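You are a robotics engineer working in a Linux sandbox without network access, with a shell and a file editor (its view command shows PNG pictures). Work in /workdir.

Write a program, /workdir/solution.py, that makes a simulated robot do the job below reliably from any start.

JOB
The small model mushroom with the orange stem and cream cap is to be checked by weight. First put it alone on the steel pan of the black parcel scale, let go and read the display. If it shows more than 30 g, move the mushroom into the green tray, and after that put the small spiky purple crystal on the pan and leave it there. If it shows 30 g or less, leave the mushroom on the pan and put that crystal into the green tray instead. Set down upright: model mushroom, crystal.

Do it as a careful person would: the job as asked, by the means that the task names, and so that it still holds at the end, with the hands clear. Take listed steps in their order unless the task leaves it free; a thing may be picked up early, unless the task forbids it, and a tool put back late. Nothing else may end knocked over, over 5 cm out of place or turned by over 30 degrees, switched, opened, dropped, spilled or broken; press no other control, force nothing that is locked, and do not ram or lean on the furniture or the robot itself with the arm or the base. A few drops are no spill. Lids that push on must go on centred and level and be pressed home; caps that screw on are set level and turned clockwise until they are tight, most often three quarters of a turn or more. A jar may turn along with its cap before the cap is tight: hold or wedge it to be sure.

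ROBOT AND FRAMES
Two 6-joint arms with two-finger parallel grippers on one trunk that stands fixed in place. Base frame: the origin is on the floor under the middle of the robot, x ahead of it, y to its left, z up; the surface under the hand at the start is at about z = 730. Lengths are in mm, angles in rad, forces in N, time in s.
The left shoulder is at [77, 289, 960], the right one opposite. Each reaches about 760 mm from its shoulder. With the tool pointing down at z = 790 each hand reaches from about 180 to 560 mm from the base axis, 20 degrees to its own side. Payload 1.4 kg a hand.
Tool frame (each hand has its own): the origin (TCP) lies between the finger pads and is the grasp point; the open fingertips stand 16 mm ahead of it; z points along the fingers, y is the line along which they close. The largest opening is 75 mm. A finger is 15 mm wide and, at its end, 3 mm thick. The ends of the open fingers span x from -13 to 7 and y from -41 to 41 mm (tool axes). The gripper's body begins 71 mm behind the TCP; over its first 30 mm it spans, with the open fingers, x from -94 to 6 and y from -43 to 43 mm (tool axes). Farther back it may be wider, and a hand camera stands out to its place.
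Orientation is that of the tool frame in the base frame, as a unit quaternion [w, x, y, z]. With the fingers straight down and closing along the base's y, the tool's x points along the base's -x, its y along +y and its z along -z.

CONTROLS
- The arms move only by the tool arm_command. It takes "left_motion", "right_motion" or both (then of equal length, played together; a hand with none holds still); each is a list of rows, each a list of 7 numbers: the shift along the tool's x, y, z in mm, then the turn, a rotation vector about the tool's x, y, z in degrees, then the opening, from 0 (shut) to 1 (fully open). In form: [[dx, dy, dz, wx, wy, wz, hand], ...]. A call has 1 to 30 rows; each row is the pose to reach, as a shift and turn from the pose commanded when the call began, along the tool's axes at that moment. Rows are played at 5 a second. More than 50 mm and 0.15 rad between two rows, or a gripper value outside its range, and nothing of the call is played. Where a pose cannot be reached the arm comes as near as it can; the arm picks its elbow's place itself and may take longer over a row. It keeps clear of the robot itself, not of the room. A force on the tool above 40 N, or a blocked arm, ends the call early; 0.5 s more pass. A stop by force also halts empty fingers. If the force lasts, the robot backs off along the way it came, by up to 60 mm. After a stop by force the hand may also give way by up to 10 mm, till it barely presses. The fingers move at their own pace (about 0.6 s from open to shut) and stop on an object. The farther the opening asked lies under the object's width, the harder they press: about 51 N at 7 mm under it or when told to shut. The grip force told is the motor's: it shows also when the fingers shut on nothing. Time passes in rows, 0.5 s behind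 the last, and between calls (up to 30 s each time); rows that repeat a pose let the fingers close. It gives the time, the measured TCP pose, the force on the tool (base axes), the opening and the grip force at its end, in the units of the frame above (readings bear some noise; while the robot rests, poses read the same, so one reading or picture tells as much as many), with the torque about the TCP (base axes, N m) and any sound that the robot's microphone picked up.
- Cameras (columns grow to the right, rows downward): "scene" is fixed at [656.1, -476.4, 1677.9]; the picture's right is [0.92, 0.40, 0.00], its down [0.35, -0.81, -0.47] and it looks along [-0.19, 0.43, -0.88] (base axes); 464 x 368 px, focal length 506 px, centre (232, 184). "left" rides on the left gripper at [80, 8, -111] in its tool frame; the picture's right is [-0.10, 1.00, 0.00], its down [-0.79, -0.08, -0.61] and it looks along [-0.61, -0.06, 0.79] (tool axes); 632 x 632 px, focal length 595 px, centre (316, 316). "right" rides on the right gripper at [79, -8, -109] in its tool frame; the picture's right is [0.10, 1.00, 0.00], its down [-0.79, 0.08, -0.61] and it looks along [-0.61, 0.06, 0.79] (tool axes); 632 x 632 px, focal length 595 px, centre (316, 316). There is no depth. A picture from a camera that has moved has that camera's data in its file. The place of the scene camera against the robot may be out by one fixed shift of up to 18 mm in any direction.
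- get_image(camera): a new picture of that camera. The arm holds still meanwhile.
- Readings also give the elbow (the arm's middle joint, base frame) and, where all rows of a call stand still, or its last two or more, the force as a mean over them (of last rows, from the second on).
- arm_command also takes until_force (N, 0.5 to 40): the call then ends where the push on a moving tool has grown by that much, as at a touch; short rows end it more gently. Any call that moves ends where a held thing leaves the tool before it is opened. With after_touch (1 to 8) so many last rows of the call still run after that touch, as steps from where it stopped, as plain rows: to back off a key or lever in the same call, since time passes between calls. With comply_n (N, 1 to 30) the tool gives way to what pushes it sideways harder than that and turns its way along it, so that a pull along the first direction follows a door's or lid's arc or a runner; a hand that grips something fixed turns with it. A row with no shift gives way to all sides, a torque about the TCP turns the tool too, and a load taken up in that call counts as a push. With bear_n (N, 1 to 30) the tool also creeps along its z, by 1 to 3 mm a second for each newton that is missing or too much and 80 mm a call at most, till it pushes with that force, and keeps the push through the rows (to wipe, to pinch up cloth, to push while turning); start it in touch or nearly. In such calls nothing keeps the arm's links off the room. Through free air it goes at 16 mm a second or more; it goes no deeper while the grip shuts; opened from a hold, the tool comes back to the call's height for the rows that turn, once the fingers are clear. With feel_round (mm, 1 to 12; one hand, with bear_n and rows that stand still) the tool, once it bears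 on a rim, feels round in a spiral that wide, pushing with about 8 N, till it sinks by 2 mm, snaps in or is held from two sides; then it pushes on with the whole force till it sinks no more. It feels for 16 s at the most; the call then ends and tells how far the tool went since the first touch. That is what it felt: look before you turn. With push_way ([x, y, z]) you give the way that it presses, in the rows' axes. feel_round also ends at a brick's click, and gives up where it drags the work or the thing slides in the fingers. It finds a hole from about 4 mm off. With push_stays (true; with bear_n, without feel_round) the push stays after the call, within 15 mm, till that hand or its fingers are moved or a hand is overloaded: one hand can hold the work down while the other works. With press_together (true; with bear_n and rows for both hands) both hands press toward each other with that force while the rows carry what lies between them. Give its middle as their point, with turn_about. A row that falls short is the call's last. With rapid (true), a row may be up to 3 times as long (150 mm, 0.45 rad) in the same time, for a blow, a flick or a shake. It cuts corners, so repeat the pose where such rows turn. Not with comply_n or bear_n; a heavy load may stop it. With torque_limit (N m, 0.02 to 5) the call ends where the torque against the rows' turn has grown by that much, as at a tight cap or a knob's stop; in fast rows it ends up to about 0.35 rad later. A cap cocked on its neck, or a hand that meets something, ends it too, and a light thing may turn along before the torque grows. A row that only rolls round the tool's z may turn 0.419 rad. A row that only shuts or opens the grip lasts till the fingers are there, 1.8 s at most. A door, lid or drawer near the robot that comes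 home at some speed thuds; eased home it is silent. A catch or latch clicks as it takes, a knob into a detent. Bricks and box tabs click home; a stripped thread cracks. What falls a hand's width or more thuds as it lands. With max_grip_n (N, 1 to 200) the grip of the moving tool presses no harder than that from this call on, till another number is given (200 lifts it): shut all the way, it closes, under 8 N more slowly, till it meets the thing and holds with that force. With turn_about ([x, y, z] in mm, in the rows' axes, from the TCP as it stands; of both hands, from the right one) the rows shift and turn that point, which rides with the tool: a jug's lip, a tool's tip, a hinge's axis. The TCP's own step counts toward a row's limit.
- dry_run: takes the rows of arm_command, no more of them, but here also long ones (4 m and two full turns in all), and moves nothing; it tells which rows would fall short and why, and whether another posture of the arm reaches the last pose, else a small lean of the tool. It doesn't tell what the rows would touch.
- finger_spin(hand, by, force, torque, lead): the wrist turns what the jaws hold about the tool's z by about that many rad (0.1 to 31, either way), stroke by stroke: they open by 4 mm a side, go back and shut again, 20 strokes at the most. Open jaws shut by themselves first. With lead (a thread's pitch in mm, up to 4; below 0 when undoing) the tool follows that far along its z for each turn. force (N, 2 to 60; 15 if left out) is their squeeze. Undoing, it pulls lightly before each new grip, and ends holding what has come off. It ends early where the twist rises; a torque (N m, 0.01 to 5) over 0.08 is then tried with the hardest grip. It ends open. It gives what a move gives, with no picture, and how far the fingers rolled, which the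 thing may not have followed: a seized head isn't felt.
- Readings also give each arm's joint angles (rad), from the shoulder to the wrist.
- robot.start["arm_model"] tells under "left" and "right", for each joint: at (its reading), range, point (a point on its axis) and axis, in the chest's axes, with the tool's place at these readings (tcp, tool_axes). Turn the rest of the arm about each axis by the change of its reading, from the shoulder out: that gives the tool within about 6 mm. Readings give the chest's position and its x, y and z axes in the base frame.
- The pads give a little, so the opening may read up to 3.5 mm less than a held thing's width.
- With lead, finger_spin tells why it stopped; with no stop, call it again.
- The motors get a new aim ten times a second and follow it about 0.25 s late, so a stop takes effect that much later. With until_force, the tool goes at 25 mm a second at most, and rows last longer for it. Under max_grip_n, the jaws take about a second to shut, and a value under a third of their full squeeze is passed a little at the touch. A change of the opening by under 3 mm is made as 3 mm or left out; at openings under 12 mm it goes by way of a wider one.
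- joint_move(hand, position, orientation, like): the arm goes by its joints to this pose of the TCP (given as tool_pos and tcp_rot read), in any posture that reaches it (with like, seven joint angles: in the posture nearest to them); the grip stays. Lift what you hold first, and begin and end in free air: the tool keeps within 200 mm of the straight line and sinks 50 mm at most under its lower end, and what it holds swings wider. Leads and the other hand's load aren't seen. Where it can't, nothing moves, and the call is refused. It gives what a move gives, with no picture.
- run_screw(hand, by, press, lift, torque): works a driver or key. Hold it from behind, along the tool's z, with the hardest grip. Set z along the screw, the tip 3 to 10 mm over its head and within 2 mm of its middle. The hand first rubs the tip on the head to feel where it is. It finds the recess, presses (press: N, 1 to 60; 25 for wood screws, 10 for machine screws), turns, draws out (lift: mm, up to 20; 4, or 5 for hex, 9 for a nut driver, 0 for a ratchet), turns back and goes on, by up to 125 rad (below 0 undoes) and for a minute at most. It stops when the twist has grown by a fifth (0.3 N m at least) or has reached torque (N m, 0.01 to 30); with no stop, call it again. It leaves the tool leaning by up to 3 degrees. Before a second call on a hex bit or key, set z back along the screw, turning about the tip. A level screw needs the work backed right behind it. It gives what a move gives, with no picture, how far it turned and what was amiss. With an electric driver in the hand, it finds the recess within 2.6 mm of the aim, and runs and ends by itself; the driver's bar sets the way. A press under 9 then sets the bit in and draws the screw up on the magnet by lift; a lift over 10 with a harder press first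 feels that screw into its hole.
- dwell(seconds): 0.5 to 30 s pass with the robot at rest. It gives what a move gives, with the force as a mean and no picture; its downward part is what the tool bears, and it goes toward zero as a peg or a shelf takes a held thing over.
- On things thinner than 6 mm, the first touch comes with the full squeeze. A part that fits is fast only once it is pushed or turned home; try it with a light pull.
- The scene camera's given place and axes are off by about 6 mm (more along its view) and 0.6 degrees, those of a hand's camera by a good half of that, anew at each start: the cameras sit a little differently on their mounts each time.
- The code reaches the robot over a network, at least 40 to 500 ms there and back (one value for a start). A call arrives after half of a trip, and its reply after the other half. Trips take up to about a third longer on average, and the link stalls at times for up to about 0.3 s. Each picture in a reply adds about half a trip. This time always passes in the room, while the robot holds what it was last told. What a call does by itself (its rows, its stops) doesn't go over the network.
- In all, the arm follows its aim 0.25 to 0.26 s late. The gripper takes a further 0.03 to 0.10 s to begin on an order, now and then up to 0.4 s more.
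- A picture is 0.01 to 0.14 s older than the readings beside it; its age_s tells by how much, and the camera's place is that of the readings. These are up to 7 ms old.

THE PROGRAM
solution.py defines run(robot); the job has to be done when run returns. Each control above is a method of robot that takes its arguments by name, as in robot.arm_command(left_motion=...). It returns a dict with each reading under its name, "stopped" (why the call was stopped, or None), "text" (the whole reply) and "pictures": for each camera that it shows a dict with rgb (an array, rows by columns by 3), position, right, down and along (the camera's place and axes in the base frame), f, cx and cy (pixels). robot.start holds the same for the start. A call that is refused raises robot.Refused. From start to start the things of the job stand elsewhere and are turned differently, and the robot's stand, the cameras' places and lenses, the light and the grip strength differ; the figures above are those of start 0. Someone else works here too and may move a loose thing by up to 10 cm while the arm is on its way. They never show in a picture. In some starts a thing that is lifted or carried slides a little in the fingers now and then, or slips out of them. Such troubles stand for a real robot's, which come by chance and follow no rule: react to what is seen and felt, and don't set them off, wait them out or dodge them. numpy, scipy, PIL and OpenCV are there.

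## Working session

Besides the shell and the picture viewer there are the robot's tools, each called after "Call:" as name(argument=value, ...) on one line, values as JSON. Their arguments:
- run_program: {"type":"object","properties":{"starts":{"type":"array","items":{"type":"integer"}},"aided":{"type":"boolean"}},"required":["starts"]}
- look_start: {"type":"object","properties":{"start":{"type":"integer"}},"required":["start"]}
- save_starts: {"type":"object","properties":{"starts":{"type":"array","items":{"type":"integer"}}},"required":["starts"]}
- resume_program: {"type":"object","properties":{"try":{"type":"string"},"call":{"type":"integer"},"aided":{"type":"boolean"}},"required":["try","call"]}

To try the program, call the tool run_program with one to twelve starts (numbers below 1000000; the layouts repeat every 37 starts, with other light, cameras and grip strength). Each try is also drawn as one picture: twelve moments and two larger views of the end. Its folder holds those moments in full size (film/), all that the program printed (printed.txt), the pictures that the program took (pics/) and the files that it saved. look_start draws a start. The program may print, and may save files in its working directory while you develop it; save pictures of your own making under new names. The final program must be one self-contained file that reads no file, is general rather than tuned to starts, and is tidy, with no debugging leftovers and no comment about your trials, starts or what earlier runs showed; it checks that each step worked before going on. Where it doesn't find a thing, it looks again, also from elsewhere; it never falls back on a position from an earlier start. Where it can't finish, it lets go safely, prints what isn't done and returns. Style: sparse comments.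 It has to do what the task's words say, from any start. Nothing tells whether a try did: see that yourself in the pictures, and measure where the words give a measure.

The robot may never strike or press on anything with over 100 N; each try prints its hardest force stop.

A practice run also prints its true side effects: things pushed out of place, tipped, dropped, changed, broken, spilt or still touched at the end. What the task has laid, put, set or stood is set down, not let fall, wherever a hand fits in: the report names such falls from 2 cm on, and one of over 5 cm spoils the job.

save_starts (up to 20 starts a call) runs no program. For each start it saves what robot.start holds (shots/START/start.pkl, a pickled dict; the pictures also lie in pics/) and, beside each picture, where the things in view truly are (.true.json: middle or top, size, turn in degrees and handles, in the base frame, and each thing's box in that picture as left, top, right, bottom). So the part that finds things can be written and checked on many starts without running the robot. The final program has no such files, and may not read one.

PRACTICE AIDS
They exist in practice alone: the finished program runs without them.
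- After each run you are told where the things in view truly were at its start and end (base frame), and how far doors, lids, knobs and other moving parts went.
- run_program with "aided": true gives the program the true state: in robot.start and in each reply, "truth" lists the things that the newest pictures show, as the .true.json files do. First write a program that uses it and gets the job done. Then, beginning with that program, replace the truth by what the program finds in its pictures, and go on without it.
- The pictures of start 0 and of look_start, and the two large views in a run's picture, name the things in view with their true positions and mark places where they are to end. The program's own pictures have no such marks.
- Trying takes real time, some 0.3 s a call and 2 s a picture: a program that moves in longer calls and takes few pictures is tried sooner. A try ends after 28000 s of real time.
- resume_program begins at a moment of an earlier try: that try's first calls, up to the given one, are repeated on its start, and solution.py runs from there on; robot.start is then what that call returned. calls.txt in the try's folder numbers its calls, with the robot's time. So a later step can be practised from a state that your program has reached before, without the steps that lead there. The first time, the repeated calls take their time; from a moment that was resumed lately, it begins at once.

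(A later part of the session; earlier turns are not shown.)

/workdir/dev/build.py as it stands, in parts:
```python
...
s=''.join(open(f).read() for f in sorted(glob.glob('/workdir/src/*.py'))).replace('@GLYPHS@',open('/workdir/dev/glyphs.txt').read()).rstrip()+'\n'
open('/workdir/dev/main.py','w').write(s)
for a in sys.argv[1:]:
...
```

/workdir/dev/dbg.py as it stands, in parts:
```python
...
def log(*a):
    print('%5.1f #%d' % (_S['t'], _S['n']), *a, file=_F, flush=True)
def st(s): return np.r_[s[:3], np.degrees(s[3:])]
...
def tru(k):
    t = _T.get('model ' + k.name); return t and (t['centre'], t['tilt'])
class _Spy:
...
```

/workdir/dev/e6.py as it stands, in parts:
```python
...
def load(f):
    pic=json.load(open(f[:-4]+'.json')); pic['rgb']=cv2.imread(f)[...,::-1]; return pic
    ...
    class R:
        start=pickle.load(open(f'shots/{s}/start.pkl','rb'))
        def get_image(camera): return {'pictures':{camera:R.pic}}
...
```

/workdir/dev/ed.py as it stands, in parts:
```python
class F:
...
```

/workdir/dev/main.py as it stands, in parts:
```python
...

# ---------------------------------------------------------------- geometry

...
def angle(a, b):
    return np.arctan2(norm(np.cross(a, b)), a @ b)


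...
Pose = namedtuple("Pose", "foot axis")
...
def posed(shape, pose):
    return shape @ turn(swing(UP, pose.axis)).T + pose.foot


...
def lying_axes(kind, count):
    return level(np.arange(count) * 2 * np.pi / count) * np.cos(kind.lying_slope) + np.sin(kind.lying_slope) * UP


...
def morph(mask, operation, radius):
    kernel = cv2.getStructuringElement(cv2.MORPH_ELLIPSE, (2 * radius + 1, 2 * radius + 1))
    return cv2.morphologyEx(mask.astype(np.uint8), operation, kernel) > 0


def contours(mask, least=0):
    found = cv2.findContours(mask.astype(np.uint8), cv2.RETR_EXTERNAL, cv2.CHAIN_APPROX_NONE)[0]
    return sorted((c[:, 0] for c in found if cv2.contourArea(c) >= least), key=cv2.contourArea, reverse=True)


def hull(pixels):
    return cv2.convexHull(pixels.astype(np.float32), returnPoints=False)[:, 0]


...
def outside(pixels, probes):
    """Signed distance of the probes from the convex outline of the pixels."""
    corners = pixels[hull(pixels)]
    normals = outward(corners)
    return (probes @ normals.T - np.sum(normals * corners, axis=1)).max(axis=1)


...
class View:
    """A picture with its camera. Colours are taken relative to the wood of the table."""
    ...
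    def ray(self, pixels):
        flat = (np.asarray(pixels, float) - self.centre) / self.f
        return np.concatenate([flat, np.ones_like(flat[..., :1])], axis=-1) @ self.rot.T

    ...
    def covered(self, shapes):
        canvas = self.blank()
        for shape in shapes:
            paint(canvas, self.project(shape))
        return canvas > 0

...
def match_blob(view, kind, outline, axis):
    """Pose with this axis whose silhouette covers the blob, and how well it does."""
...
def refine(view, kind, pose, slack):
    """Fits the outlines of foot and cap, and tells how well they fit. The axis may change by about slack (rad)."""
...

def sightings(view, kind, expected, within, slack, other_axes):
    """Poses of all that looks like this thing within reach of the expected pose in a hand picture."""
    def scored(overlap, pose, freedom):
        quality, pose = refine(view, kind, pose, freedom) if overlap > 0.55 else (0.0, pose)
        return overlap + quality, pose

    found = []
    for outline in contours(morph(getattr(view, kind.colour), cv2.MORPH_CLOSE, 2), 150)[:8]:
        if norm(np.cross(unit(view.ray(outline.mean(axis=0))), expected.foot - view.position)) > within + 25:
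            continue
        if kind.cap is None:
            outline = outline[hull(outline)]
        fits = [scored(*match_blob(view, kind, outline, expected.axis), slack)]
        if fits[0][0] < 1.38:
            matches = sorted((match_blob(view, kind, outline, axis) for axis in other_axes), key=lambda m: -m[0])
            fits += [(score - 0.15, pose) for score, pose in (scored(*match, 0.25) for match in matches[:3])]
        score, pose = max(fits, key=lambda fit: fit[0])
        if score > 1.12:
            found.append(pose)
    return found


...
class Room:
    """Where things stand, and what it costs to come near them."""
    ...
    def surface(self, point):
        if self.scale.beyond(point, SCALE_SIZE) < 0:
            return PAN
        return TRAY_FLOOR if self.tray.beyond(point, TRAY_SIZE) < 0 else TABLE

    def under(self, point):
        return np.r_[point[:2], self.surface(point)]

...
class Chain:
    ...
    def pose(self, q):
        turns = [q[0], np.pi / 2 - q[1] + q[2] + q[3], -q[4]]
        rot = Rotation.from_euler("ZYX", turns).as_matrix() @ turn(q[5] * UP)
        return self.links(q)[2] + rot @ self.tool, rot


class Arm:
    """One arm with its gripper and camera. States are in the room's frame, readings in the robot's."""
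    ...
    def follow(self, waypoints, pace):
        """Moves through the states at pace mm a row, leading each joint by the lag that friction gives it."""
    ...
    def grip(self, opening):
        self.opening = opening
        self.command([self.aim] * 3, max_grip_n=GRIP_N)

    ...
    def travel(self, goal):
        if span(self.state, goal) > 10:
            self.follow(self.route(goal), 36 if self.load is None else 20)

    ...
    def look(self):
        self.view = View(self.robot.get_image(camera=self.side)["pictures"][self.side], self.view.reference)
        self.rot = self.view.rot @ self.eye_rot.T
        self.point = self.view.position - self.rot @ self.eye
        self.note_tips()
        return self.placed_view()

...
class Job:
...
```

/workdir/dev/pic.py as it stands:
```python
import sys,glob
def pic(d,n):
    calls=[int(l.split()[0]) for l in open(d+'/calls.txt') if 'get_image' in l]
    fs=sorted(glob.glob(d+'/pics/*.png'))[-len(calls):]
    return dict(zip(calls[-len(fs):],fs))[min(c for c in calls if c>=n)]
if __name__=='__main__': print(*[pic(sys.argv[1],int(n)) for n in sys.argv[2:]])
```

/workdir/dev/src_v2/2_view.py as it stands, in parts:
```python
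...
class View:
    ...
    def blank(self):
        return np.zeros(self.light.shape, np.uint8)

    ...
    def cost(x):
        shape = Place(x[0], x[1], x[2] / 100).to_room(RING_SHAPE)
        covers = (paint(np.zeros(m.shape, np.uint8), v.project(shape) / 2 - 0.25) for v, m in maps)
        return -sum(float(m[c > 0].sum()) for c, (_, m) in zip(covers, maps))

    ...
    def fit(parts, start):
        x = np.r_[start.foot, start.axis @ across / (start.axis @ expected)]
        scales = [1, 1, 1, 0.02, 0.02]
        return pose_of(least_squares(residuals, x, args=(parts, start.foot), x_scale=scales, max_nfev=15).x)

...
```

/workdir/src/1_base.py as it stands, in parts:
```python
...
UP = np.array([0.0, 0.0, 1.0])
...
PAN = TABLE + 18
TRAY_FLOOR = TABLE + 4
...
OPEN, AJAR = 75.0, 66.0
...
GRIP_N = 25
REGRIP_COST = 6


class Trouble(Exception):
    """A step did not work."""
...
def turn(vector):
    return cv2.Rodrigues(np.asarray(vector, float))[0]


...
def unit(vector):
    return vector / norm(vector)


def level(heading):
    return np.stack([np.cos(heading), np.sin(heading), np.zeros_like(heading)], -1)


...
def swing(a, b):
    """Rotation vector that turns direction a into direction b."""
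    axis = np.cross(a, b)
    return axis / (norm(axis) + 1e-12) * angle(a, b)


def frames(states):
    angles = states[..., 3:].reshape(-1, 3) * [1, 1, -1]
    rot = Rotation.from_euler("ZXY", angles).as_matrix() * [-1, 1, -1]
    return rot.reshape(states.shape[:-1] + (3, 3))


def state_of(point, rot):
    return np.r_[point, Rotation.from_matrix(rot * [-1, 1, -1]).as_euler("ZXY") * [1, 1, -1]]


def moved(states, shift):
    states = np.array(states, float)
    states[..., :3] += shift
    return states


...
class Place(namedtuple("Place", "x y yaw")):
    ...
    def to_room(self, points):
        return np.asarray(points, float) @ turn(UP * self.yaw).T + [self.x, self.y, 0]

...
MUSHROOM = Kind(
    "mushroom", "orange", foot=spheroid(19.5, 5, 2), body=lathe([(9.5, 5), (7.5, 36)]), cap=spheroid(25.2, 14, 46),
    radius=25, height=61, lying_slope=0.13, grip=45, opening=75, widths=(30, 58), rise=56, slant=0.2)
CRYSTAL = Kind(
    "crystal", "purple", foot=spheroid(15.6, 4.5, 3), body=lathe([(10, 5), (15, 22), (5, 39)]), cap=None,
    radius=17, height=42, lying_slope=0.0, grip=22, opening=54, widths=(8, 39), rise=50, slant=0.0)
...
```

View /tmp/m.png

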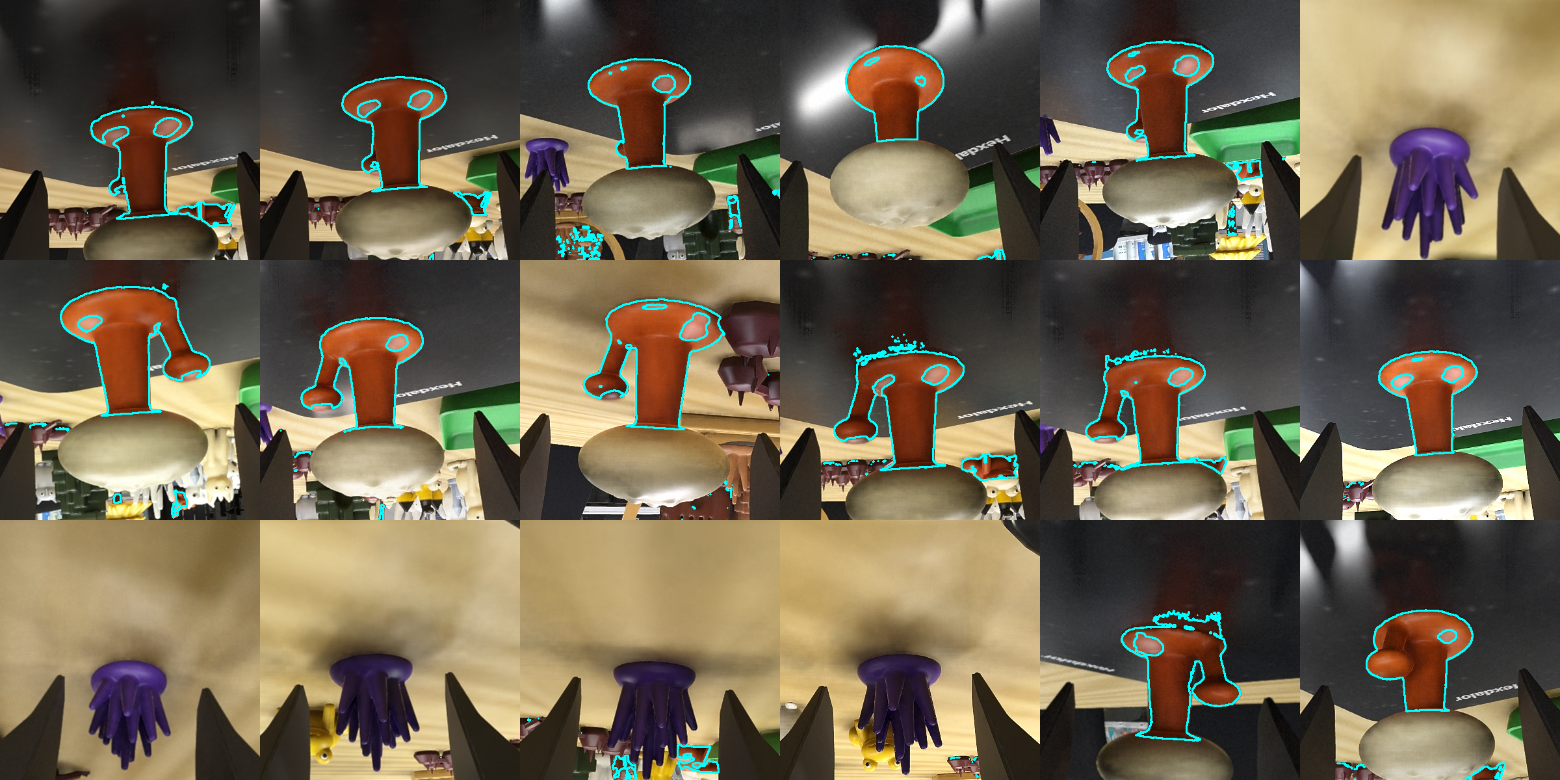

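```bash
cd /workdir && cat > dev/e17.py <<'EOF'
import sys,re; sys.path.insert(0,'dev')
from e6 import *
from pic import pic
from multiprocessing import Pool
jobs=[]
for d in sorted(glob.glob('runs/01[2-5]_*')+glob.glob('runs/00[89]_*')):
    for l in open(d+'/log.txt'):
        n=re.search(r'#(\d+)',l)
        if ' measure ' in l or 'check_hold grip' in l:
            nums=lambda t:np.array([float(x) for x in re.findall(r'-?\d+\.\d*',t)])
            if ' measure ' in l: k='mushroom' in l; foot=nums(l.split('exp')[1])[:3]; last=k
            else: k=last; foot=nums(l.split('foot')[1])[:3]
            jobs.append((pic(d,int(n.group(1))),k,foot))
def one(j):
    f,k,foot=j; kind=MUSHROOM if k else CRYSTAL
    v=View(load(f),np.array([5.3,5.2,4.9])); res=[]
    zoom=v.f/norm(foot-v.position)
    for mm in (0,0.7,1.2):
        m=morph(getattr(v,kind.colour),cv2.MORPH_CLOSE,2)
        if mm: m=morph(ndimage.binary_fill_holes(m),cv2.MORPH_OPEN,int(mm*zoom))
        best=(0,np.zeros(3))
        for o in contours(m,150)[:8]:
            if norm(np.cross(unit(v.ray(o.mean(axis=0))),foot-v.position))>70: continue
            if kind.cap is None: o=o[hull(o)]
            ov,p=match_blob(v,kind,o,UP)
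            q,p=refine(v,kind,p,0.15) if ov>.55 else (0,p)
            if ov+q>best[0]: best=(ov+q,p.foot)
        res.append(best)
    return f,k,[r[0] for r in res],[norm(r[1]-res[0][1]) for r in res]
with Pool() as P: R=P.map(one,jobs)
np.set_printoptions(precision=2)
for k in (True,False):
    S=np.array([r[2] for r in R if r[1]==k]); D=np.array([r[3] for r in R if r[1]==k])
    print(k,len(S),np.percentile(S,[1,3,10,50],axis=0).T,(S<1.12).sum(0),(S<1.38).sum(0),np.percentile(D,[50,90],axis=0).T)
for r in R:
    if r[1] and min(r[2])<1.25: print(r[0],np.array(r[2]),np.array(r[3]))
EOF
time python3 dev/e17.py
```

```text
True 529 [[0.56 1.05 1.23 1.46]
 [0.89 1.06 1.24 1.46]
 [0.87 1.04 1.24 1.45]] [26 24 24] [144 143 140] [[0.   0.  ]
 [0.06 0.49]
 [0.09 0.67]]
False 339 [[0.9  0.99 1.15 1.54]
 [0.91 0.99 1.15 1.55]
 [0.96 1.02 1.18 1.54]] [30 29 26] [53 52 53] [[0.   0.  ]
 [0.11 1.01]
 [0.14 1.74]]
runs/008_start6/pics/065_left.png [1.13 1.13 1.17] [0.   0.   2.73]
runs/009_start1/pics/122_left.png [1.19 1.2  1.13] [0.   0.12 2.06]
runs/009_start10/pics/095_left.png [1.17 1.15 1.15] [0.   0.03 0.19]
runs/009_start10/pics/101_left.png [1.1  1.1  1.31] [0.   0.09 2.  ]
runs/009_start10/pics/104_left.png [1.09 0.98 1.01] [ 0.   10.76  1.16]
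runs/009_start10/pics/107_left.png [1.22 1.19 1.18] [0.   0.2  0.52]
runs/009_start4/pics/057_right.png [0 0 0] [0. 0. 0.]
runs/009_start5/pics/079_right.png [1.12 1.15 1.09] [0.   2.26 1.49]
runs/009_start5/pics/082_right.png [1.29 1.2  1.27] [ 0.   18.94  2.84]
runs/009_start5/pics/098_right.png [1.25 1.29 1.24] [0.   0.26 0.65]
runs/009_start8/pics/052_right.png [1.22 1.29 1.29] [0.   0.69 0.69]
runs/009_start9/pics/056_right.png [1.32 1.31 1.23] [0.   0.09 0.85]
runs/012_start13/pics/042_right.png [1.17 1.17 1.17] [0. 0. 0.]
runs/012_start13/pics/052_right.png [1.14 1.14 1.25] [ 0.    0.   15.63]
runs/012_start13/pics/054_right.png [1.07 1.07 1.09] [0.   0.   0.31]
runs/012_start13/pics/056_right.png [1.1  1.06 1.06] [0.   0.56 0.56]
runs/012_start13/pics/063_right.png [1.13 1.13 1.12] [0.   0.28 0.16]
runs/012_start13/pics/066_right.png [1.06 1.06 1.06] [0. 0. 0.]
runs/012_start13/pics/069_right.png [1.11 1.08 1.11] [0.   3.31 0.  ]
runs/012_start13/pics/082_right.png [1.1 1.1 1.1] [0.   1.08 0.6 ]
runs/012_start15/pics/089_left.png [1.17 1.12 1.13] [0.   1.5  1.39]
runs/012_start15/pics/092_left.png [1.27 1.21 1.22] [0.   0.16 0.21]
runs/012_start15/pics/095_left.png [1.2  1.21 1.21] [0.   3.64 0.11]
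runs/012_start17/pics/081_left.png [1.28 1.24 1.26] [0.   0.11 0.07]
runs/012_start17/pics/084_left.png [1.05 1.08 1.05] [  0.   585.79   1.2 ]
runs/012_start17/pics/091_left.png [1.1  1.09 0.91] [   0.      0.3  1151.81]
runs/012_start17/pics/093_left.png [0.85 0.89 0.83] [0.   3.56 2.79]
runs/012_start17/pics/096_left.png [0.5  0.89 0.89] [   0.    774.56 1077.93]
runs/012_start20/pics/087_left.png [1.21 1.19 1.15] [0.   0.31 3.3 ]
runs/012_start20/pics/096_left.png [1.23 1.26 1.24] [0.   0.7  0.92]
runs/012_start20/pics/098_left.png [1.23 1.21 1.21] [0.   0.09 0.09]
runs/012_start20/pics/102_left.png [1.29 1.24 1.26] [0.   0.6  0.64]
runs/012_start20/pics/110_left.png [1.18 1.18 1.18] [0. 0. 0.]
runs/012_start22/pics/120_left.png [1.13 1.33 1.36] [ 0.   21.55 21.6 ]
runs/012_start26/pics/044_right.png [1.17 1.28 1.24] [0.   0.67 0.42]
runs/012_start26/pics/060_right.png [1.21 1.23 1.21] [0.   0.47 0.34]
runs/012_start26/pics/065_right.png [1.29 1.25 1.21] [0.   0.07 0.06]
runs/012_start26/pics/077_right.png [0.91 0.92 0.86] [ 0.    0.85 39.8 ]
runs/012_start26/pics/082_right.png [0.84 0.91 0.91] [ 0.   31.44 38.03]
runs/012_start26/pics/087_right.png [0.93 0.94 0.9 ] [0.   3.63 5.84]
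runs/012_start26/pics/092_right.png [0.84 0.93 0.91] [ 0.   14.67 11.87]
runs/012_start26/pics/097_right.png [0.89 0.9  0.96] [0.   3.45 0.53]
runs/012_start26/pics/102_right.png [0.92 0.92 0.92] [0.   1.37 0.94]
runs/013_start14/pics/089_left.png [1.2  1.22 1.07] [0.   0.27 8.62]
runs/013_start22/pics/094_left.png [1.25 1.26 1.24] [0.   0.17 0.23]
runs/013_start22/pics/098_left.png [1.15 1.3  1.3 ] [0.   2.53 7.26]
runs/013_start22/pics/103_left.png [1.19 1.2  1.19] [0.   0.28 0.09]
runs/013_start22/pics/105_left.png [0.5  0.52 0.5 ] [ 0.   14.22 38.52]
runs/013_start22/pics/107_left.png [0.49 0.52 0.95] [   0.     19.5  1048.02]
runs/013_start22/pics/110_left.png [1.05 1.14 1.17] [0.   5.25 9.73]
runs/013_start26/pics/039_right.png [1.2  1.06 1.21] [0.   3.59 0.47]
runs/013_start26/pics/045_right.png [1.27 1.24 1.18] [0.   0.04 3.02]
runs/013_start26/pics/054_right.png [1.23 1.18 1.23] [0.   0.66 0.44]
runs/015_start19/pics/037_right.png [1.57 1.23 1.51] [0.   2.37 0.23]
runs/015_start19/pics/093_right.png [1.22 1.21 1.23] [0.   1.57 2.  ]
runs/015_start19/pics/095_right.png [1.25 1.21 1.22] [0.   0.31 0.27]
runs/015_start19/pics/098_right.png [0.99 1.03 0.99] [0.  2.6 0.6]
runs/015_start19/pics/107_right.png [1.14 1.15 1.17] [0.   0.2  4.38]
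runs/015_start21/pics/041_right.png [1.21 1.62 1.62] [ 0.   20.59 20.51]
runs/015_start23/pics/086_left.png [1.12 1.12 1.21] [0.   0.   8.14]
runs/015_start24/pics/035_right.png [0 0 0] [0. 0. 0.]
runs/015_start25/pics/090_left.png [0.72 1.39 1.37] [  0.   597.93 598.01]
runs/015_start38/pics/034_right.png [1.16 1.17 1.2 ] [0.   0.21 0.2 ]
runs/015_start38/pics/037_right.png [1.21 1.21 1.19] [0.   0.   0.19]
runs/015_start38/pics/105_left.png [0.49 0.49 0.87] [  0.     0.15 468.79]
real	2m54.599s
user	5m23.562s
sys	0m9.765s
```

```bash
cd /workdir && cat > dev/e18.py <<'EOF'
import sys; sys.path.insert(0,'dev')
from e6 import *
fs=['012_start17/pics/084_left','012_start17/pics/093_left','012_start17/pics/096_left','013_start22/pics/105_left','013_start22/pics/107_left','015_start38/pics/105_left','015_start19/pics/098_right','012_start13/pics/054_right','012_start13/pics/066_right','009_start10/pics/104_left','015_start38/pics/034_right','012_start20/pics/110_left']
out=[]
for f in fs:
    f='runs/'+f+'.png'
    v=View(load(f),np.array([5.3,5.2,4.9])); im=cv2.imread(f).copy()
    cs=cv2.findContours(morph(v.orange,cv2.MORPH_CLOSE,2).astype(np.uint8),cv2.RETR_EXTERNAL,cv2.CHAIN_APPROX_NONE)[0]; cv2.drawContours(im,cs,-1,(255,255,0),1)
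    out.append(cv2.resize(im[:480,76:556],(380,380)))
cv2.imwrite('/tmp/m.png',np.vstack([np.hstack(out[i:i+4]) for i in range(0,len(out),4)]))
EOF
python3 dev/e18.py
```

```text
(no output)
```

View /tmp/m.png

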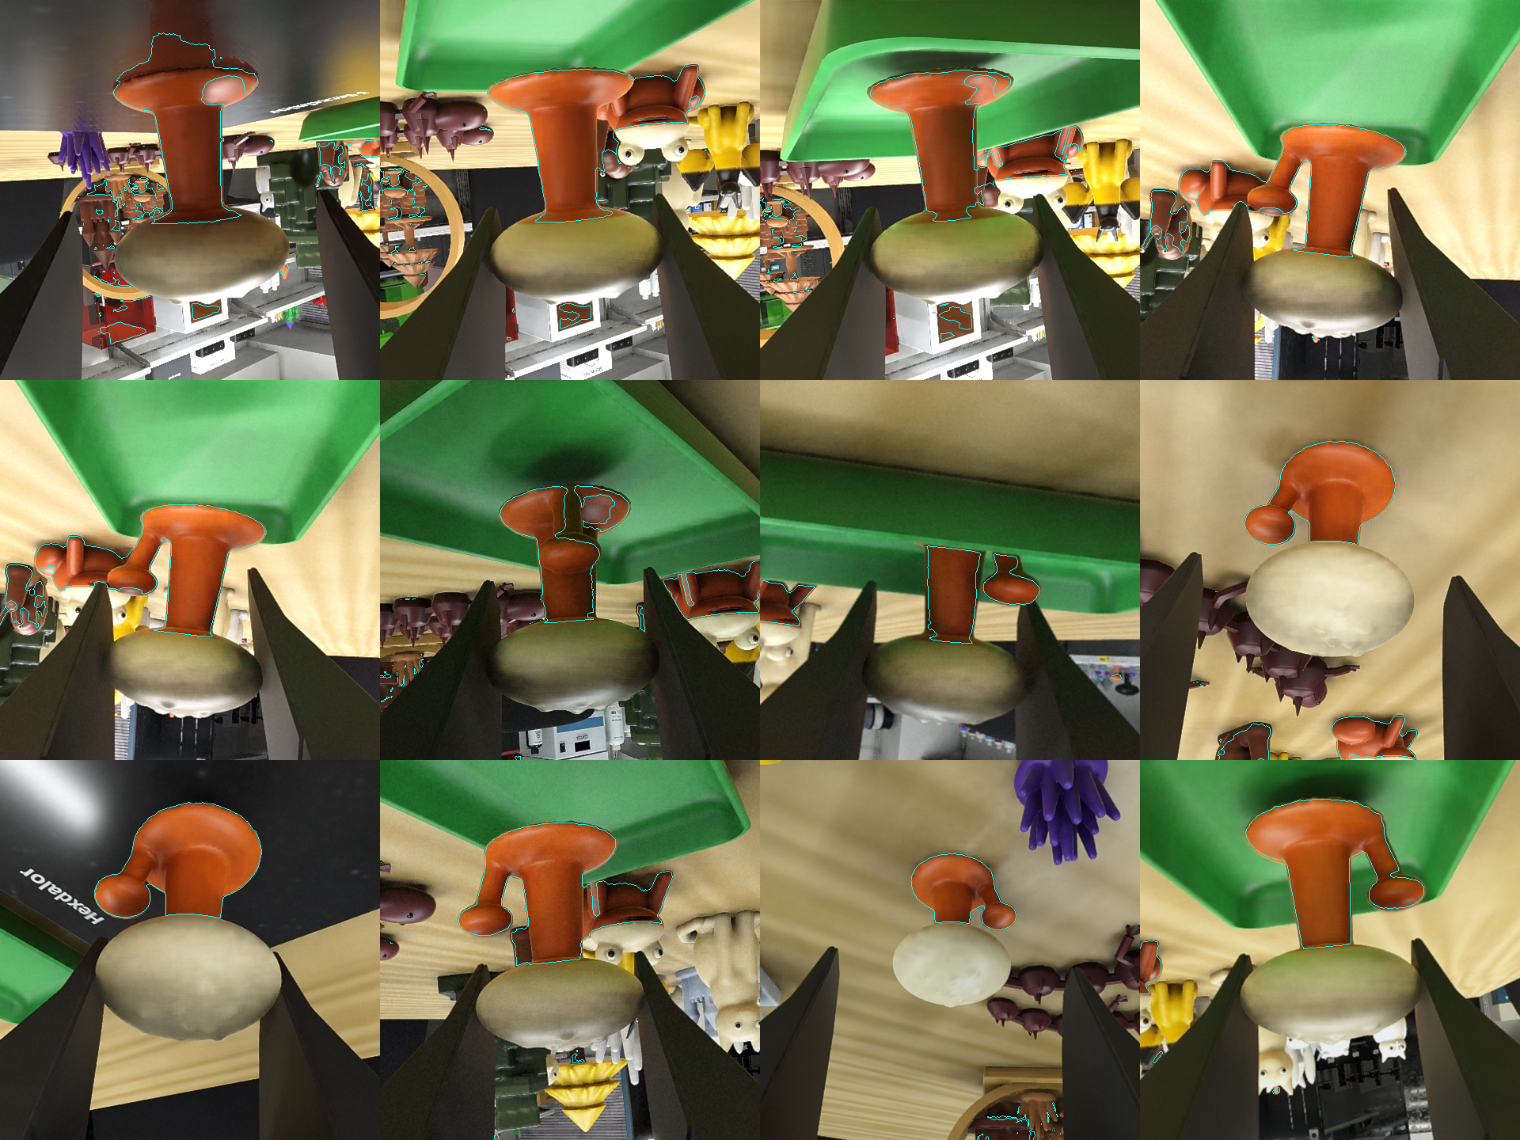

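```bash
cd /workdir && nproc && cat > /tmp/p.py <<'EOF'
import sys; sys.path.insert(0,'dev')
from ed import F
with F('src/2_view.py') as f:
    f.r("""    found = []
    for outline in contours(morph(getattr(view, kind.colour), cv2.MORPH_CLOSE, 2), 150)[:8]:
""","""    def trimmed(pose):
        spare = int(min(4 * view.f / norm(pose.foot - view.position), 30))
        near = morph(view.covered([posed(kind.foot, pose), posed(kind.body, pose)]), cv2.MORPH_DILATE, spare)
        return contours(morph(mask & near, cv2.MORPH_OPEN, spare // 4), 150)[:1]

    found, mask = [], morph(getattr(view, kind.colour), cv2.MORPH_CLOSE, 2)
    for outline in contours(mask, 150)[:8]:
""")
    f.r("""        if fits[0][0] < 1.38:
""","""        if fits[0][0] < 1.38 and kind.cap is not None:
            # The side shoot or something orange behind may be joined to the stem.
            parts = [part for pose in (expected, fits[0][1]) for part in trimmed(pose)]
            fits += [scored(*match_blob(view, kind, part, expected.axis), slack)
                     for part in parts if outside(outline, part).max() < 1]
        if max(score for score, _ in fits) < 1.38:
""")
    f.r("""        if score > 1.12:
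            found.append(pose)
""","""        if score > 1.12:
            found.append(pose)
""")
EOF
python3 /tmp/p.py && python3 dev/build.py && cat > dev/e19.py <<'EOF'
import os; os.environ['OMP_NUM_THREADS']='1'; os.environ['OPENBLAS_NUM_THREADS']='1'
import sys,re; sys.path.insert(0,'dev')
from e6 import *
from pic import pic
from multiprocessing import Pool
cv2.setNumThreads(1)
src=open('dev/main.py').read(); a=src.index('def sightings'); b=src.index('# ------',a)
exec(re.sub(r'if score > [\d.]+:\n +found.append\(pose\)','found.append(([round(float(s),2) for s,_ in fits],pose))',src[a:b]))
jobs=[]
for d in sorted(glob.glob('runs/01[2-5]_*')):
    for l in open(d+'/log.txt'):
        n=re.search(r'#(\d+)',l)
        if ' measure ' in l or 'check_hold grip' in l:
            nums=lambda t:np.array([float(x) for x in re.findall(r'-?\d+\.\d*',t)])
            if ' measure ' in l: k='mushroom' in l; foot=nums(l.split('exp')[1])[:3]; last=k
            else: k=last; foot=nums(l.split('foot')[1])[:3]
            f=pic(d,int(n.group(1)))
            if k: jobs.append((f,k,foot,E[f[:-4].split('_')[-1]]))
        if ' align ' in l:
            if 'E' not in globals(): E={}
            x=[float(x) for x in re.findall(r'-?\d+\.\d*',l)][-9:]; E[l.split()[3]]=np.r_[np.radians(x[:6]),x[6:]]
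def one(j):
    f,k,foot,err=j; kind=MUSHROOM if k else CRYSTAL
    s=int(f.split('start')[1].split('/')[0]); side=f[:-4].split('_')[-1]
    class R:
        start=pickle.load(open(f'shots/{s}/start.pkl','rb'))
        def get_image(camera): return {'pictures':{camera:load(f)}}
    a=Arm(R,side,Room()); a.errors=err; v=a.look(); t=time.process_time()
    r=sightings(v,kind,Pose(foot,UP),130,0.1,[UP,*lying_axes(kind,12)])
    return f,[(s,np.round(p.foot-foot),round(float(np.degrees(angle(p.axis,UP))))) for s,p in r],time.process_time()-t
with Pool() as P: R=P.map(one,jobs)
pickle.dump(R,open('/tmp/e19.pkl','wb'))
best=[max([max(s) for s,d,_ in r[1] if norm(d)<25],default=0) for r in R]
print(len(R),np.percentile(best,[1,3,5,10,20,50]).round(2).tolist(),np.mean([r[2] for r in R]))
for r,b in zip(R,best):
    if b<1.25 or any(max(s)>1.05 and norm(d)>=25 for s,d,_ in r[1]): print(r[0][5:],[x for x in r[1] if max(x[0])>0.8])
EOF
time python3 dev/e19.py | sed 's/array//g; s/  */ /g'
```

```text
2
312 [0.06, 1.19, 1.3, 1.39, 1.42, 1.53] 0.841854649733974
012_start10/pics/110_left.png [([1.6], ([ 2., -5., -1.]), 5), ([0.89, 0.85, 0.9, 0.72, 0.81], ([293., -78., -32.]), 79), ([1.09, 0.98, 0.99, 0.9, 0.82], ([ 369., -747., 10.]), 2), ([0.99, 0.89, 0.89, 1.02], ([1163., -930., 394.]), 79)]
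012_start13/pics/105_left.png [([1.63], ([-3., -4., -4.]), 4), ([1.01, 1.09, 0.88, 0.98, 1.02], ([ 373., -139., -25.]), 3)]
012_start13/pics/115_left.png [([1.52], ([ 1., -7., -2.]), 0), ([1.05, 1.23, 1.09, 0.89, 0.93], ([1022., -573., -326.]), 3)]
012_start15/pics/037_right.png [([1.39], ([-2., 3., 1.]), 4), ([0.5, 0.47, 0.88, 0.84, 0.74], ([ 167., -106., 81.]), 95), ([1.16, 0.31, 0.9, 0.81, 0.89], ([206., -80., 56.]), 5), ([0.41, 0.54, 0.74, 0.71, 0.82], ([ 412., -255., 16.]), 93)]
012_start15/pics/092_left.png [([1.25, 1.34, 1.34, 0.87, 0.82, 0.92], ([ 3., -4., -4.]), 2), ([0.91, 0.97, 0.95, 0.94, 0.98], ([ 687., -359., 76.]), 97), ([0.45, 0.91, 0.87, 0.88, 0.79], ([ 771., -1341., 541.]), 6), ([1.09, 0.94, 1.0, 0.98], ([1021., -815., 313.]), 2)]
012_start15/pics/106_left.png [([1.55], ([ 2., -4., -5.]), 5), ([1.07, 0.82, 0.84, 0.79, 0.66], ([ 57., -282., 49.]), 1), ([0.5, 0.94, 0.66, 0.66, 0.35], ([ 439., -231., 88.]), 1), ([1.03, 0.9, 0.94, 1.04], ([1160., -946., 394.]), 76)]
012_start17/pics/084_left.png [([1.07, 1.17, 1.15, 0.97, 0.39, 0.38], ([-1., 4., 3.]), 2), ([0.35, 0.51, 0.76, 0.76, 0.81], ([ 229., -394., 206.]), 62), ([0.9, 1.12, 0.88, 0.86, 0.85], ([ 525., -254., -8.]), 4), ([0.36, 0.5, 0.95, 0.79, 0.91], ([ 452., -488., 247.]), 74), ([0.42, 0.53, 0.79, 0.71, 0.86], ([ 598., -972., 14.]), 83)]
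012_start17/pics/091_left.png [([1.05, 1.07, 0.95, 0.85, 0.7, 0.38], ([-4., 2., 3.]), 3), ([0.47, 0.51, 0.77, 0.85, 0.73], ([ 721., -377., -41.]), 99), ([0.34, 0.42, 0.85, 0.75, 0.75], ([ 583., -632., 296.]), 81), ([0.41, 0.97, 0.79, 0.87], ([ 578., -886., 377.]), 80)]
012_start17/pics/093_left.png [([0.86, 1.11, 0.92, 0.71, 0.69, 0.65], ([-4., 2., 4.]), 1)]
012_start17/pics/096_left.png [([0.51, 1.07, 0.94, 0.78, 0.66, 0.39], ([ 1., -3., 2.]), 7), ([0.4, 0.48, 0.81, 0.76, 0.78], ([ 267., -321., 183.]), 102), ([0.47, 0.53, 0.97, 1.03, 0.98], ([ 674., -415., -54.]), 83)]
012_start20/pics/039_right.png [([1.57], ([-12., 9., 3.]), 4), ([1.17, 0.25, 0.74, 0.82, 0.79], ([ 66., -80., 66.]), 1), ([0.51, 0.99, 0.84, 0.88, 0.74], ([ 650., -676., -90.]), 4)]
012_start22/pics/041_right.png [([1.54], ([-2., 2., -2.]), 4), ([0.78, 0.84, 0.7, 0.77, 0.68], ([ 390., -425., 76.]), 3), ([0.87, 1.17, 1.04, 0.99, 1.0], ([ 838., -760., 308.]), 3)]
012_start22/pics/091_left.png [([1.29, 1.5, 1.5], ([ 1., -4., -1.]), 6), ([0.92, 0.95, 1.09, 0.92, 0.98], ([ 851., -208., 118.]), 95)]
012_start26/pics/077_right.png [([0.81, 1.04, 0.94, 0.84, 0.72], ([-23., -21., 146.]), 4), ([0.86, 0.97, 1.03, 1.3, 1.09, 0.82], ([-14., 21., 30.]), 84)]
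012_start26/pics/097_right.png [([0.82, 0.86, 1.01, 0.72, 0.8], ([-24., -37., 137.]), 80), ([0.8, 1.0, 1.02, 1.24, 1.06, 0.77], ([-5., 4., 9.]), 84)]
013_start14/pics/086_left.png [([1.35, 1.48, 1.54], ([-5., 5., 1.]), 5), ([0.51, 0.95, 0.9, 0.99, 0.76], ([375., -94., -3.]), 63), ([0.86, 0.51, 1.16, 1.13, 0.96], ([ 472., -507., 214.]), 72), ([0.44, 0.73, 0.78, 0.81, 0.81], ([ 674., -720., 351.]), 76)]
013_start22/pics/043_right.png [([1.5], ([-1., 2., -1.]), 4), ([0.89, 0.95, 1.07, 1.03, 1.08], ([ 676., -601., 280.]), 74)]
013_start22/pics/049_right.png [([1.53], ([-2., 4., 0.]), 4), ([0.5, 0.93, 1.1, 1.19, 0.99], ([ 794., -718., 308.]), 73), ([0.46, 0.76, 0.88, 0.86, 0.71], ([ 885., -831., 257.]), 89)]
013_start22/pics/054_right.png [([1.55], ([-3., 4., -0.]), 4), ([0.97, 0.99, 1.07, 1.18, 1.15], ([ 824., -749., 318.]), 73), ([0.49, 0.82, 0.84, 0.87, 0.72], ([ 837., -796., 241.]), 89)]
013_start22/pics/098_left.png [([1.22, 1.43, 1.43], ([ 3., -5., -0.]), 2), ([0.84, 0.91, 1.12, 0.88, 0.82], ([ 908., -221., 115.]), 88)]
013_start26/pics/045_right.png [([1.17, 1.4, 1.38], ([-6., 5., 5.]), 1), ([0.44, 0.53, 0.95, 0.95, 0.84], ([ 792., -391., 145.]), 85), ([0.41, 0.48, 0.82, 0.75, 0.68], ([ 770., -614., 304.]), 86), ([0.5, 0.84, 0.82, 0.76, 0.84], ([ 869., -424., 41.]), 94), ([0.54, 0.93, 0.98, 1.09, 1.01], ([1121., -595., 345.]), 85)]
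013_start26/pics/056_right.png [([1.13, 1.23, 1.22, 1.12, 0.74, 0.79], ([-10., -11., 8.]), 4)]
013_start26/pics/087_left.png [([1.57], ([ 3., -3., -2.]), 2), ([0.8, 0.86, 1.09, 1.0, 0.91], ([ 855., -207., 123.]), 95)]
013_start26/pics/089_left.png [([1.51], ([ 4., -3., -3.]), 3), ([0.88, 0.87, 1.08, 0.96, 1.14], ([1006., -250., 127.]), 94)]
013_start26/pics/094_left.png [([1.43], ([ 7., -4., -2.]), 4), ([0.87, 0.84, 0.77, 0.76, 0.82], ([ 748., -857., 266.]), 2), ([0.55, 0.79, 1.25, 1.18, 1.01], ([1207., -298., 125.]), 92)]
014_start9/pics/032_right.png [([1.59], ([-7., 5., 6.]), 1), ([1.12, 0.49, 0.87, 0.87, 0.84], ([36., -1., 95.]), 5)]
015_start19/pics/098_right.png [([1.02, 1.01, 0.99, 0.83, 0.85, 0.85], ([42., 26., 4.]), 1), ([0.5, 1.0, 0.82, 0.78, 0.87], ([185., -22., 6.]), 3), ([0.42, 0.48, 0.88, 0.89, 0.9], ([176., 138., -23.]), 99)]
015_start19/pics/107_right.png [([1.16, 1.13, 1.17, 0.87, 0.83, 1.08], ([14., 10., 1.]), 9)]
015_start23/pics/053_right.png [([1.58], ([-1., 4., -0.]), 6), ([0.98, 1.15, 0.84, 0.75, 0.8], ([ 666., 145., -106.]), 2), ([0.89, 0.96, 0.75, 0.61, 0.72], ([ 974., -517., -53.]), 3)]
015_start23/pics/097_left.png [([1.43], ([-3., 1., -2.]), 6), ([0.83, 1.01, 1.06, 0.96, 0.85], ([ 371., -123., -34.]), 87), ([0.47, 0.84, 0.87, 0.84, 0.74], ([ 478., -746., 53.]), 97), ([0.52, 0.53, 0.85, 0.39, 0.37], ([ 479., -220., -42.]), 78), ([0.7, 0.74, 0.78, 0.82, 0.79], ([ 393., -692., 18.]), 84)]
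015_start23/pics/099_left.png [([1.37, 1.52, 1.52], ([-3., 0., -2.]), 4), ([0.99, 1.13, 0.91, 0.89, 0.78], ([ 526., -312., -151.]), 4)]
015_start24/pics/035_right.png [([0.84, 0.84, 0.66, 0.72, 0.75], ([-103., 31., 51.]), 6), ([0.53, 0.84, 0.85, 0.85, 0.76], ([247., 72., 40.]), 91)]
015_start25/pics/039_right.png [([1.39], ([-2., 0., -1.]), 4), ([0.46, 1.12, 0.32, 0.31, 0.3], ([ 970., -403., 29.]), 3)]
015_start25/pics/085_left.png [([1.47], ([2., 4., 2.]), 3), ([1.07, 1.19, 0.95, 0.79, 0.76], ([367., -78., -11.]), 4)]
015_start25/pics/102_left.png [([1.45], ([1., 3., 2.]), 2), ([1.0, 1.11, 0.81, 0.82, 0.9], ([363., -80., -10.]), 5), ([0.69, 0.77, 0.77, 0.87, 0.73], ([ 628., -136., 104.]), 69)]
015_start38/pics/081_left.png [([1.59], ([-78., 9., -0.]), 2)]
015_start38/pics/105_left.png [([0.54, 1.02, 0.84, 0.75, 0.71], ([ 252., -297., 146.]), 4)]
real	2m27.349s
user	4m34.747s
sys	0m3.616s
```

```bash
cd /workdir && cat > /tmp/p.py <<'EOF'
import sys; sys.path.insert(0,'dev')
s=open('src/2_view.py').read()
a=s.index('def sightings'); b=s.index('# ------',a)
s=s[:a]+'''def trimmed(view, kind, outline, pose):
    """The part of the blob near this pose, without the side shoot or what joins it from behind."""
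    spare = int(min(4 * view.f / norm(pose.foot - view.position), 30))
    near = morph(view.covered([posed(kind.foot, pose), posed(kind.body, pose)]), cv2.MORPH_DILATE, spare)
    blob = cv2.fillPoly(view.blank(), [outline], 1) > 0
    return contours(morph(blob & near, cv2.MORPH_OPEN, spare // 4), 150)[:1]


def fit_blob(view, kind, outline, guess, slack):
    """Score and pose of the best fit to the blob with about the guessed axis."""
    def scored(part):
        overlap, pose = match_blob(view, kind, part, guess.axis)
        quality, pose = refine(view, kind, pose, slack) if overlap > 0.55 else (0.0, pose)
        return overlap + quality, pose

    fits = [scored(outline)]
    if fits[0][0] < GOOD_FIT and kind.cap is not None:
        fits += [scored(part) for pose in (guess, fits[0][1]) for part in trimmed(view, kind, outline, pose)]
    return max(fits, key=lambda fit: fit[0])


def sightings(view, kind, expected, within, slack, other_axes):
    """Poses of all that looks like this thing within reach of the expected pose in a hand picture."""
    found = []
    least = 200 * (view.f / (norm(expected.foot - view.position) + within)) ** 2
    for outline in contours(morph(getattr(view, kind.colour), cv2.MORPH_CLOSE, 2), max(least, 150))[:8]:
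        if norm(np.cross(unit(view.ray(outline.mean(axis=0))), expected.foot - view.position)) > within + 25:
            continue
        if kind.cap is None:
            outline = outline[hull(outline)]
        fits = [fit_blob(view, kind, outline, expected, slack)]
        if fits[0][0] < GOOD_FIT:
            matches = sorted((match_blob(view, kind, outline, axis) for axis in other_axes), key=lambda m: -m[0])
            others = (fit_blob(view, kind, outline, pose, 0.25) for _, pose in matches[:3])
            fits += [(score - 0.15, pose) for score, pose in others]
        score, pose = max(fits, key=lambda fit: fit[0])
        if score > FAIR_FIT:
            found.append(pose)
    return found


'''+s[b:]
open('src/2_view.py','w').write(s)
from ed import F
with F('src/1_base.py') as f: f.r("REGRIP_COST = 6\n","REGRIP_COST = 6\nGOOD_FIT, FAIR_FIT = 1.38, 1.12\n")
EOF
python3 /tmp/p.py && cat > dev/topple.py <<'EOF'
# practice set-up: lay the load on its side once, somewhere on its way
_place = Job.place
def _faulty(j, arm, state, target, watch=False):
    rng = np.random.default_rng(int(j.robot.start['pictures']['scene']['rgb'].sum()) + globals().get('SEED', 0))
    which = rng.choice(globals().get('WHICH', [(MUSHROOM, PAN), (MUSHROOM, TRAY_FLOOR), (CRYSTAL, PAN)]))
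    if _S.get('toppled') or not watch or (arm.load.kind, j.room.surface(target.foot)) != tuple(which): return _place(j, arm, state, target, watch)
    _S['toppled'] = 1
    held = arm.load.pose; foot = arm.to_room(held).foot
    for n in range(3000):
        if n % 30 == 0:
            p = j.room.under(foot + (target.foot - foot) * min(rng.uniform(0, 1.15), 1)); phi = rng.uniform(0, 6.28)
        rot = turn(rng.uniform(-1.5, 1.5) * UP) @ frames(arm.state)
        rot = turn(swing(rot @ held.axis, unit(1.3 * level(phi) + UP))) @ rot
        s = state_of(p + UP * 26 - rot @ held.foot, rot)
        if arm.cost(s[None], opening=75)[0] < 4: break
    log('TOPPLE', arm.load.kind.name, p, np.degrees(phi), st(s))
    arm.travel(moved(s, 15 * UP)); arm.follow([s], 10); arm.grip(OPEN); arm.follow([moved(s, 45 * UP)], 10)
    raise Trouble('laid on its side')
Job.place = _faulty
EOF
python3 - <<'EOF'
s=open('/workdir/dev/dbg.py').read()
s=s.replace("(t['centre'], t['tilt'])","(t['centre'], t['tilt'], t.get('yaw'))")
open('/workdir/dev/dbg.py','w').write(s)
EOF
python3 dev/build.py dbg topple
```

```text
(no output)
```

Call:
run_program(starts=[40,41], aided=true)

```text
start 40: the program ran to its end; ended at 313 s after 123 calls; force stops 0; side effects: mushroom tipped; picture: runs/016_start40/film.png
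truly, at the start (base frame, mm): model mushroom middle [532.0, -228.0, 761.0], turned -139.0 degrees; parcel scale pan top [468.0, 90.0, 748.0], turned -90.0 degrees; finished parts tray middle [664.0, 168.0, 740.0], turned -151.0 degrees; model crystal middle [374.0, -64.0, 751.0], turned -20.0 degrees; parcel scale tare button middle [364.0, 35.0, 749.0], slid to -0.0 (shut 0.0, open 2.0); ring diorama middle [450.0, -365.0, 829.0], turned -142.0 degrees; parcel scale middle [450.0, 90.0, 739.0], turned -90.0 degrees; model cat middle [370.0, -268.0, 750.0], turned -126.0 degrees; model turtle middle [386.0, -208.0, 738.0], turned -121.0 degrees; model penguin middle [385.0, -150.0, 747.0], turned -144.0 degrees; model frog middle [450.0, -160.0, 745.0], turned -142.0 degrees
truly, at the end (base frame, mm): model mushroom middle [535.0, -122.0, 753.0], turned -7.0 degrees; parcel scale pan top [468.0, 90.0, 748.0], turned -90.0 degrees; finished parts tray middle [664.0, 168.0, 740.0], turned -151.0 degrees; model crystal middle [374.0, -64.0, 751.0], turned -20.0 degrees; ring diorama middle [450.0, -365.0, 829.0], turned -142.0 degrees; model cat middle [370.0, -268.0, 750.0], turned -126.0 degrees; model turtle middle [386.0, -208.0, 738.0], turned -121.0 degrees
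truly, parts that move: parcel scale tare button slides from 0 (shut) to 2 (open) mm: -0 at the start, -0 to -0 on the way, -0 at the end; first jointed lizard sixth link turns from -30 (shut) to 30 (open) degrees: -14 at the start, -14 to -14 on the way, -14 at the end; first jointed lizard fifth link turns from -30 (shut) to 30 (open) degrees: -22 at the start, -22 to -22 on the way, -22 at the end; first jointed lizard fourth link turns from -30 (shut) to 30 (open) degrees: -16 at the start, -16 to -16 on the way, -16 at the end; first jointed lizard third link turns from -30 (shut) to 30 (open) degrees: 8 at the start, 8 to 8 on the way, 8 at the end; first jointed lizard second link turns from -30 (shut) to 30 (open) degrees: 18 at the start, 18 to 18 on the way, 18 at the end; second jointed lizard sixth link turns from -30 (shut) to 30 (open) degrees: -14 at the start, -14 to -14 on the way, -14 at the end; first jointed lizard first link turns from -30 (shut) to 30 (open) degrees: 14 at the start, 14 to 14 on the way, 14 at the end
Trying again: laid on its side.
Trying again: the mushroom is not where it was.
Trying again: the mushroom is not where it was.
Trying again: the mushroom is not where it was.
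Trying again: the mushroom is not where it was.
Trying again: the mushroom is not where it was.
Trying again: the mushroom is not where it was.
Trying again: the mushroom is not where it was.
Stopped because the mushroom could not be brought to the pan. Not done: weighing the mushroom; putting the mushroom and the crystal where the weight says.

start 41: the program ran to its end; ended at 161 s after 91 calls; force stops 0; side effects: mushroom tipped; picture: runs/016_start41/film.png
truly, at the start (base frame, mm): model mushroom middle [505.0, -232.0, 761.0], turned -160.0 degrees; parcel scale pan top [418.0, 90.0, 748.0], turned -90.0 degrees; finished parts tray middle [621.0, 33.0, 740.0], turned 134.0 degrees; model crystal middle [470.0, -121.0, 751.0], turned -19.0 degrees; ring diorama middle [400.0, -365.0, 829.0], turned -142.0 degrees; parcel scale tare button middle [314.0, 35.0, 749.0], slid to -0.0 (shut 0.0, open 2.0); parcel scale middle [400.0, 90.0, 739.0], turned -90.0 degrees; model cat middle [319.0, -268.0, 750.0], turned -126.0 degrees; model penguin middle [335.0, -150.0, 747.0], turned -144.0 degrees; model turtle middle [336.0, -208.0, 738.0], turned -121.0 degrees; model frog middle [400.0, -160.0, 745.0], turned -142.0 degrees; first jointed lizard sixth link middle [560.0, -248.0, 735.0], turned to -14.0 degrees (shut -30.0, open 30.0); second jointed lizard sixth link middle [595.0, -280.0, 735.0], turned to -14.0 degrees (shut -30.0, open 30.0); second jointed lizard fifth link middle [622.0, -279.0, 735.0], turned to -22.0 degrees (shut -30.0, open 30.0)
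truly, at the end (base frame, mm): model mushroom middle [326.0, 205.0, 752.0], turned -177.0 degrees; parcel scale pan top [417.0, 88.0, 748.0], turned -89.0 degrees; finished parts tray middle [621.0, 33.0, 740.0], turned 134.0 degrees; model crystal middle [487.0, -132.0, 751.0], turned -27.0 degrees; ring diorama middle [400.0, -365.0, 829.0], turned -142.0 degrees; model cat middle [319.0, -268.0, 750.0], turned -126.0 degrees; model turtle middle [336.0, -208.0, 738.0], turned -121.0 degrees; model penguin middle [335.0, -150.0, 747.0], turned -144.0 degrees; model frog middle [400.0, -160.0, 745.0], turned -142.0 degrees
truly, parts that move: parcel scale tare button slides from 0 (shut) to 2 (open) mm: -0 at the start, -0 to -0 on the way, -0 at the end; first jointed lizard sixth link turns from -30 (shut) to 30 (open) degrees: -14 at the start, -14 to -14 on the way, -14 at the end; second jointed lizard sixth link turns from -30 (shut) to 30 (open) degrees: -14 at the start, -14 to -14 on the way, -14 at the end; second jointed lizard fifth link turns from -30 (shut) to 30 (open) degrees: -22 at the start, -22 to -22 on the way, -22 at the end; first jointed lizard fifth link turns from -30 (shut) to 30 (open) degrees: -22 at the start, -22 to -22 on the way, -22 at the end; first jointed lizard fourth link turns from -30 (shut) to 30 (open) degrees: -16 at the start, -16 to -16 on the way, -16 at the end; first jointed lizard third link turns from -30 (shut) to 30 (open) degrees: 8 at the start, 8 to 8 on the way, 8 at the end; first jointed lizard second link turns from -30 (shut) to 30 (open) degrees: 18 at the start, 18 to 18 on the way, 18 at the end
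Trying again: laid on its side.
Trying again: the mushroom is not where it was set down.
Trying again: the right arm stopped: it fell short.
Trying again: the left arm stopped: it fell short.
Trying again: the left arm stopped: it fell short.
Trying again: the left arm stopped: it fell short.
Trying again: the left arm stopped: it fell short.
Trying again: the left arm stopped: it fell short.
Stopped because the mushroom could not be brought to the pan. Not done: weighing the mushroom; putting the mushroom and the crystal where the weight says.
```

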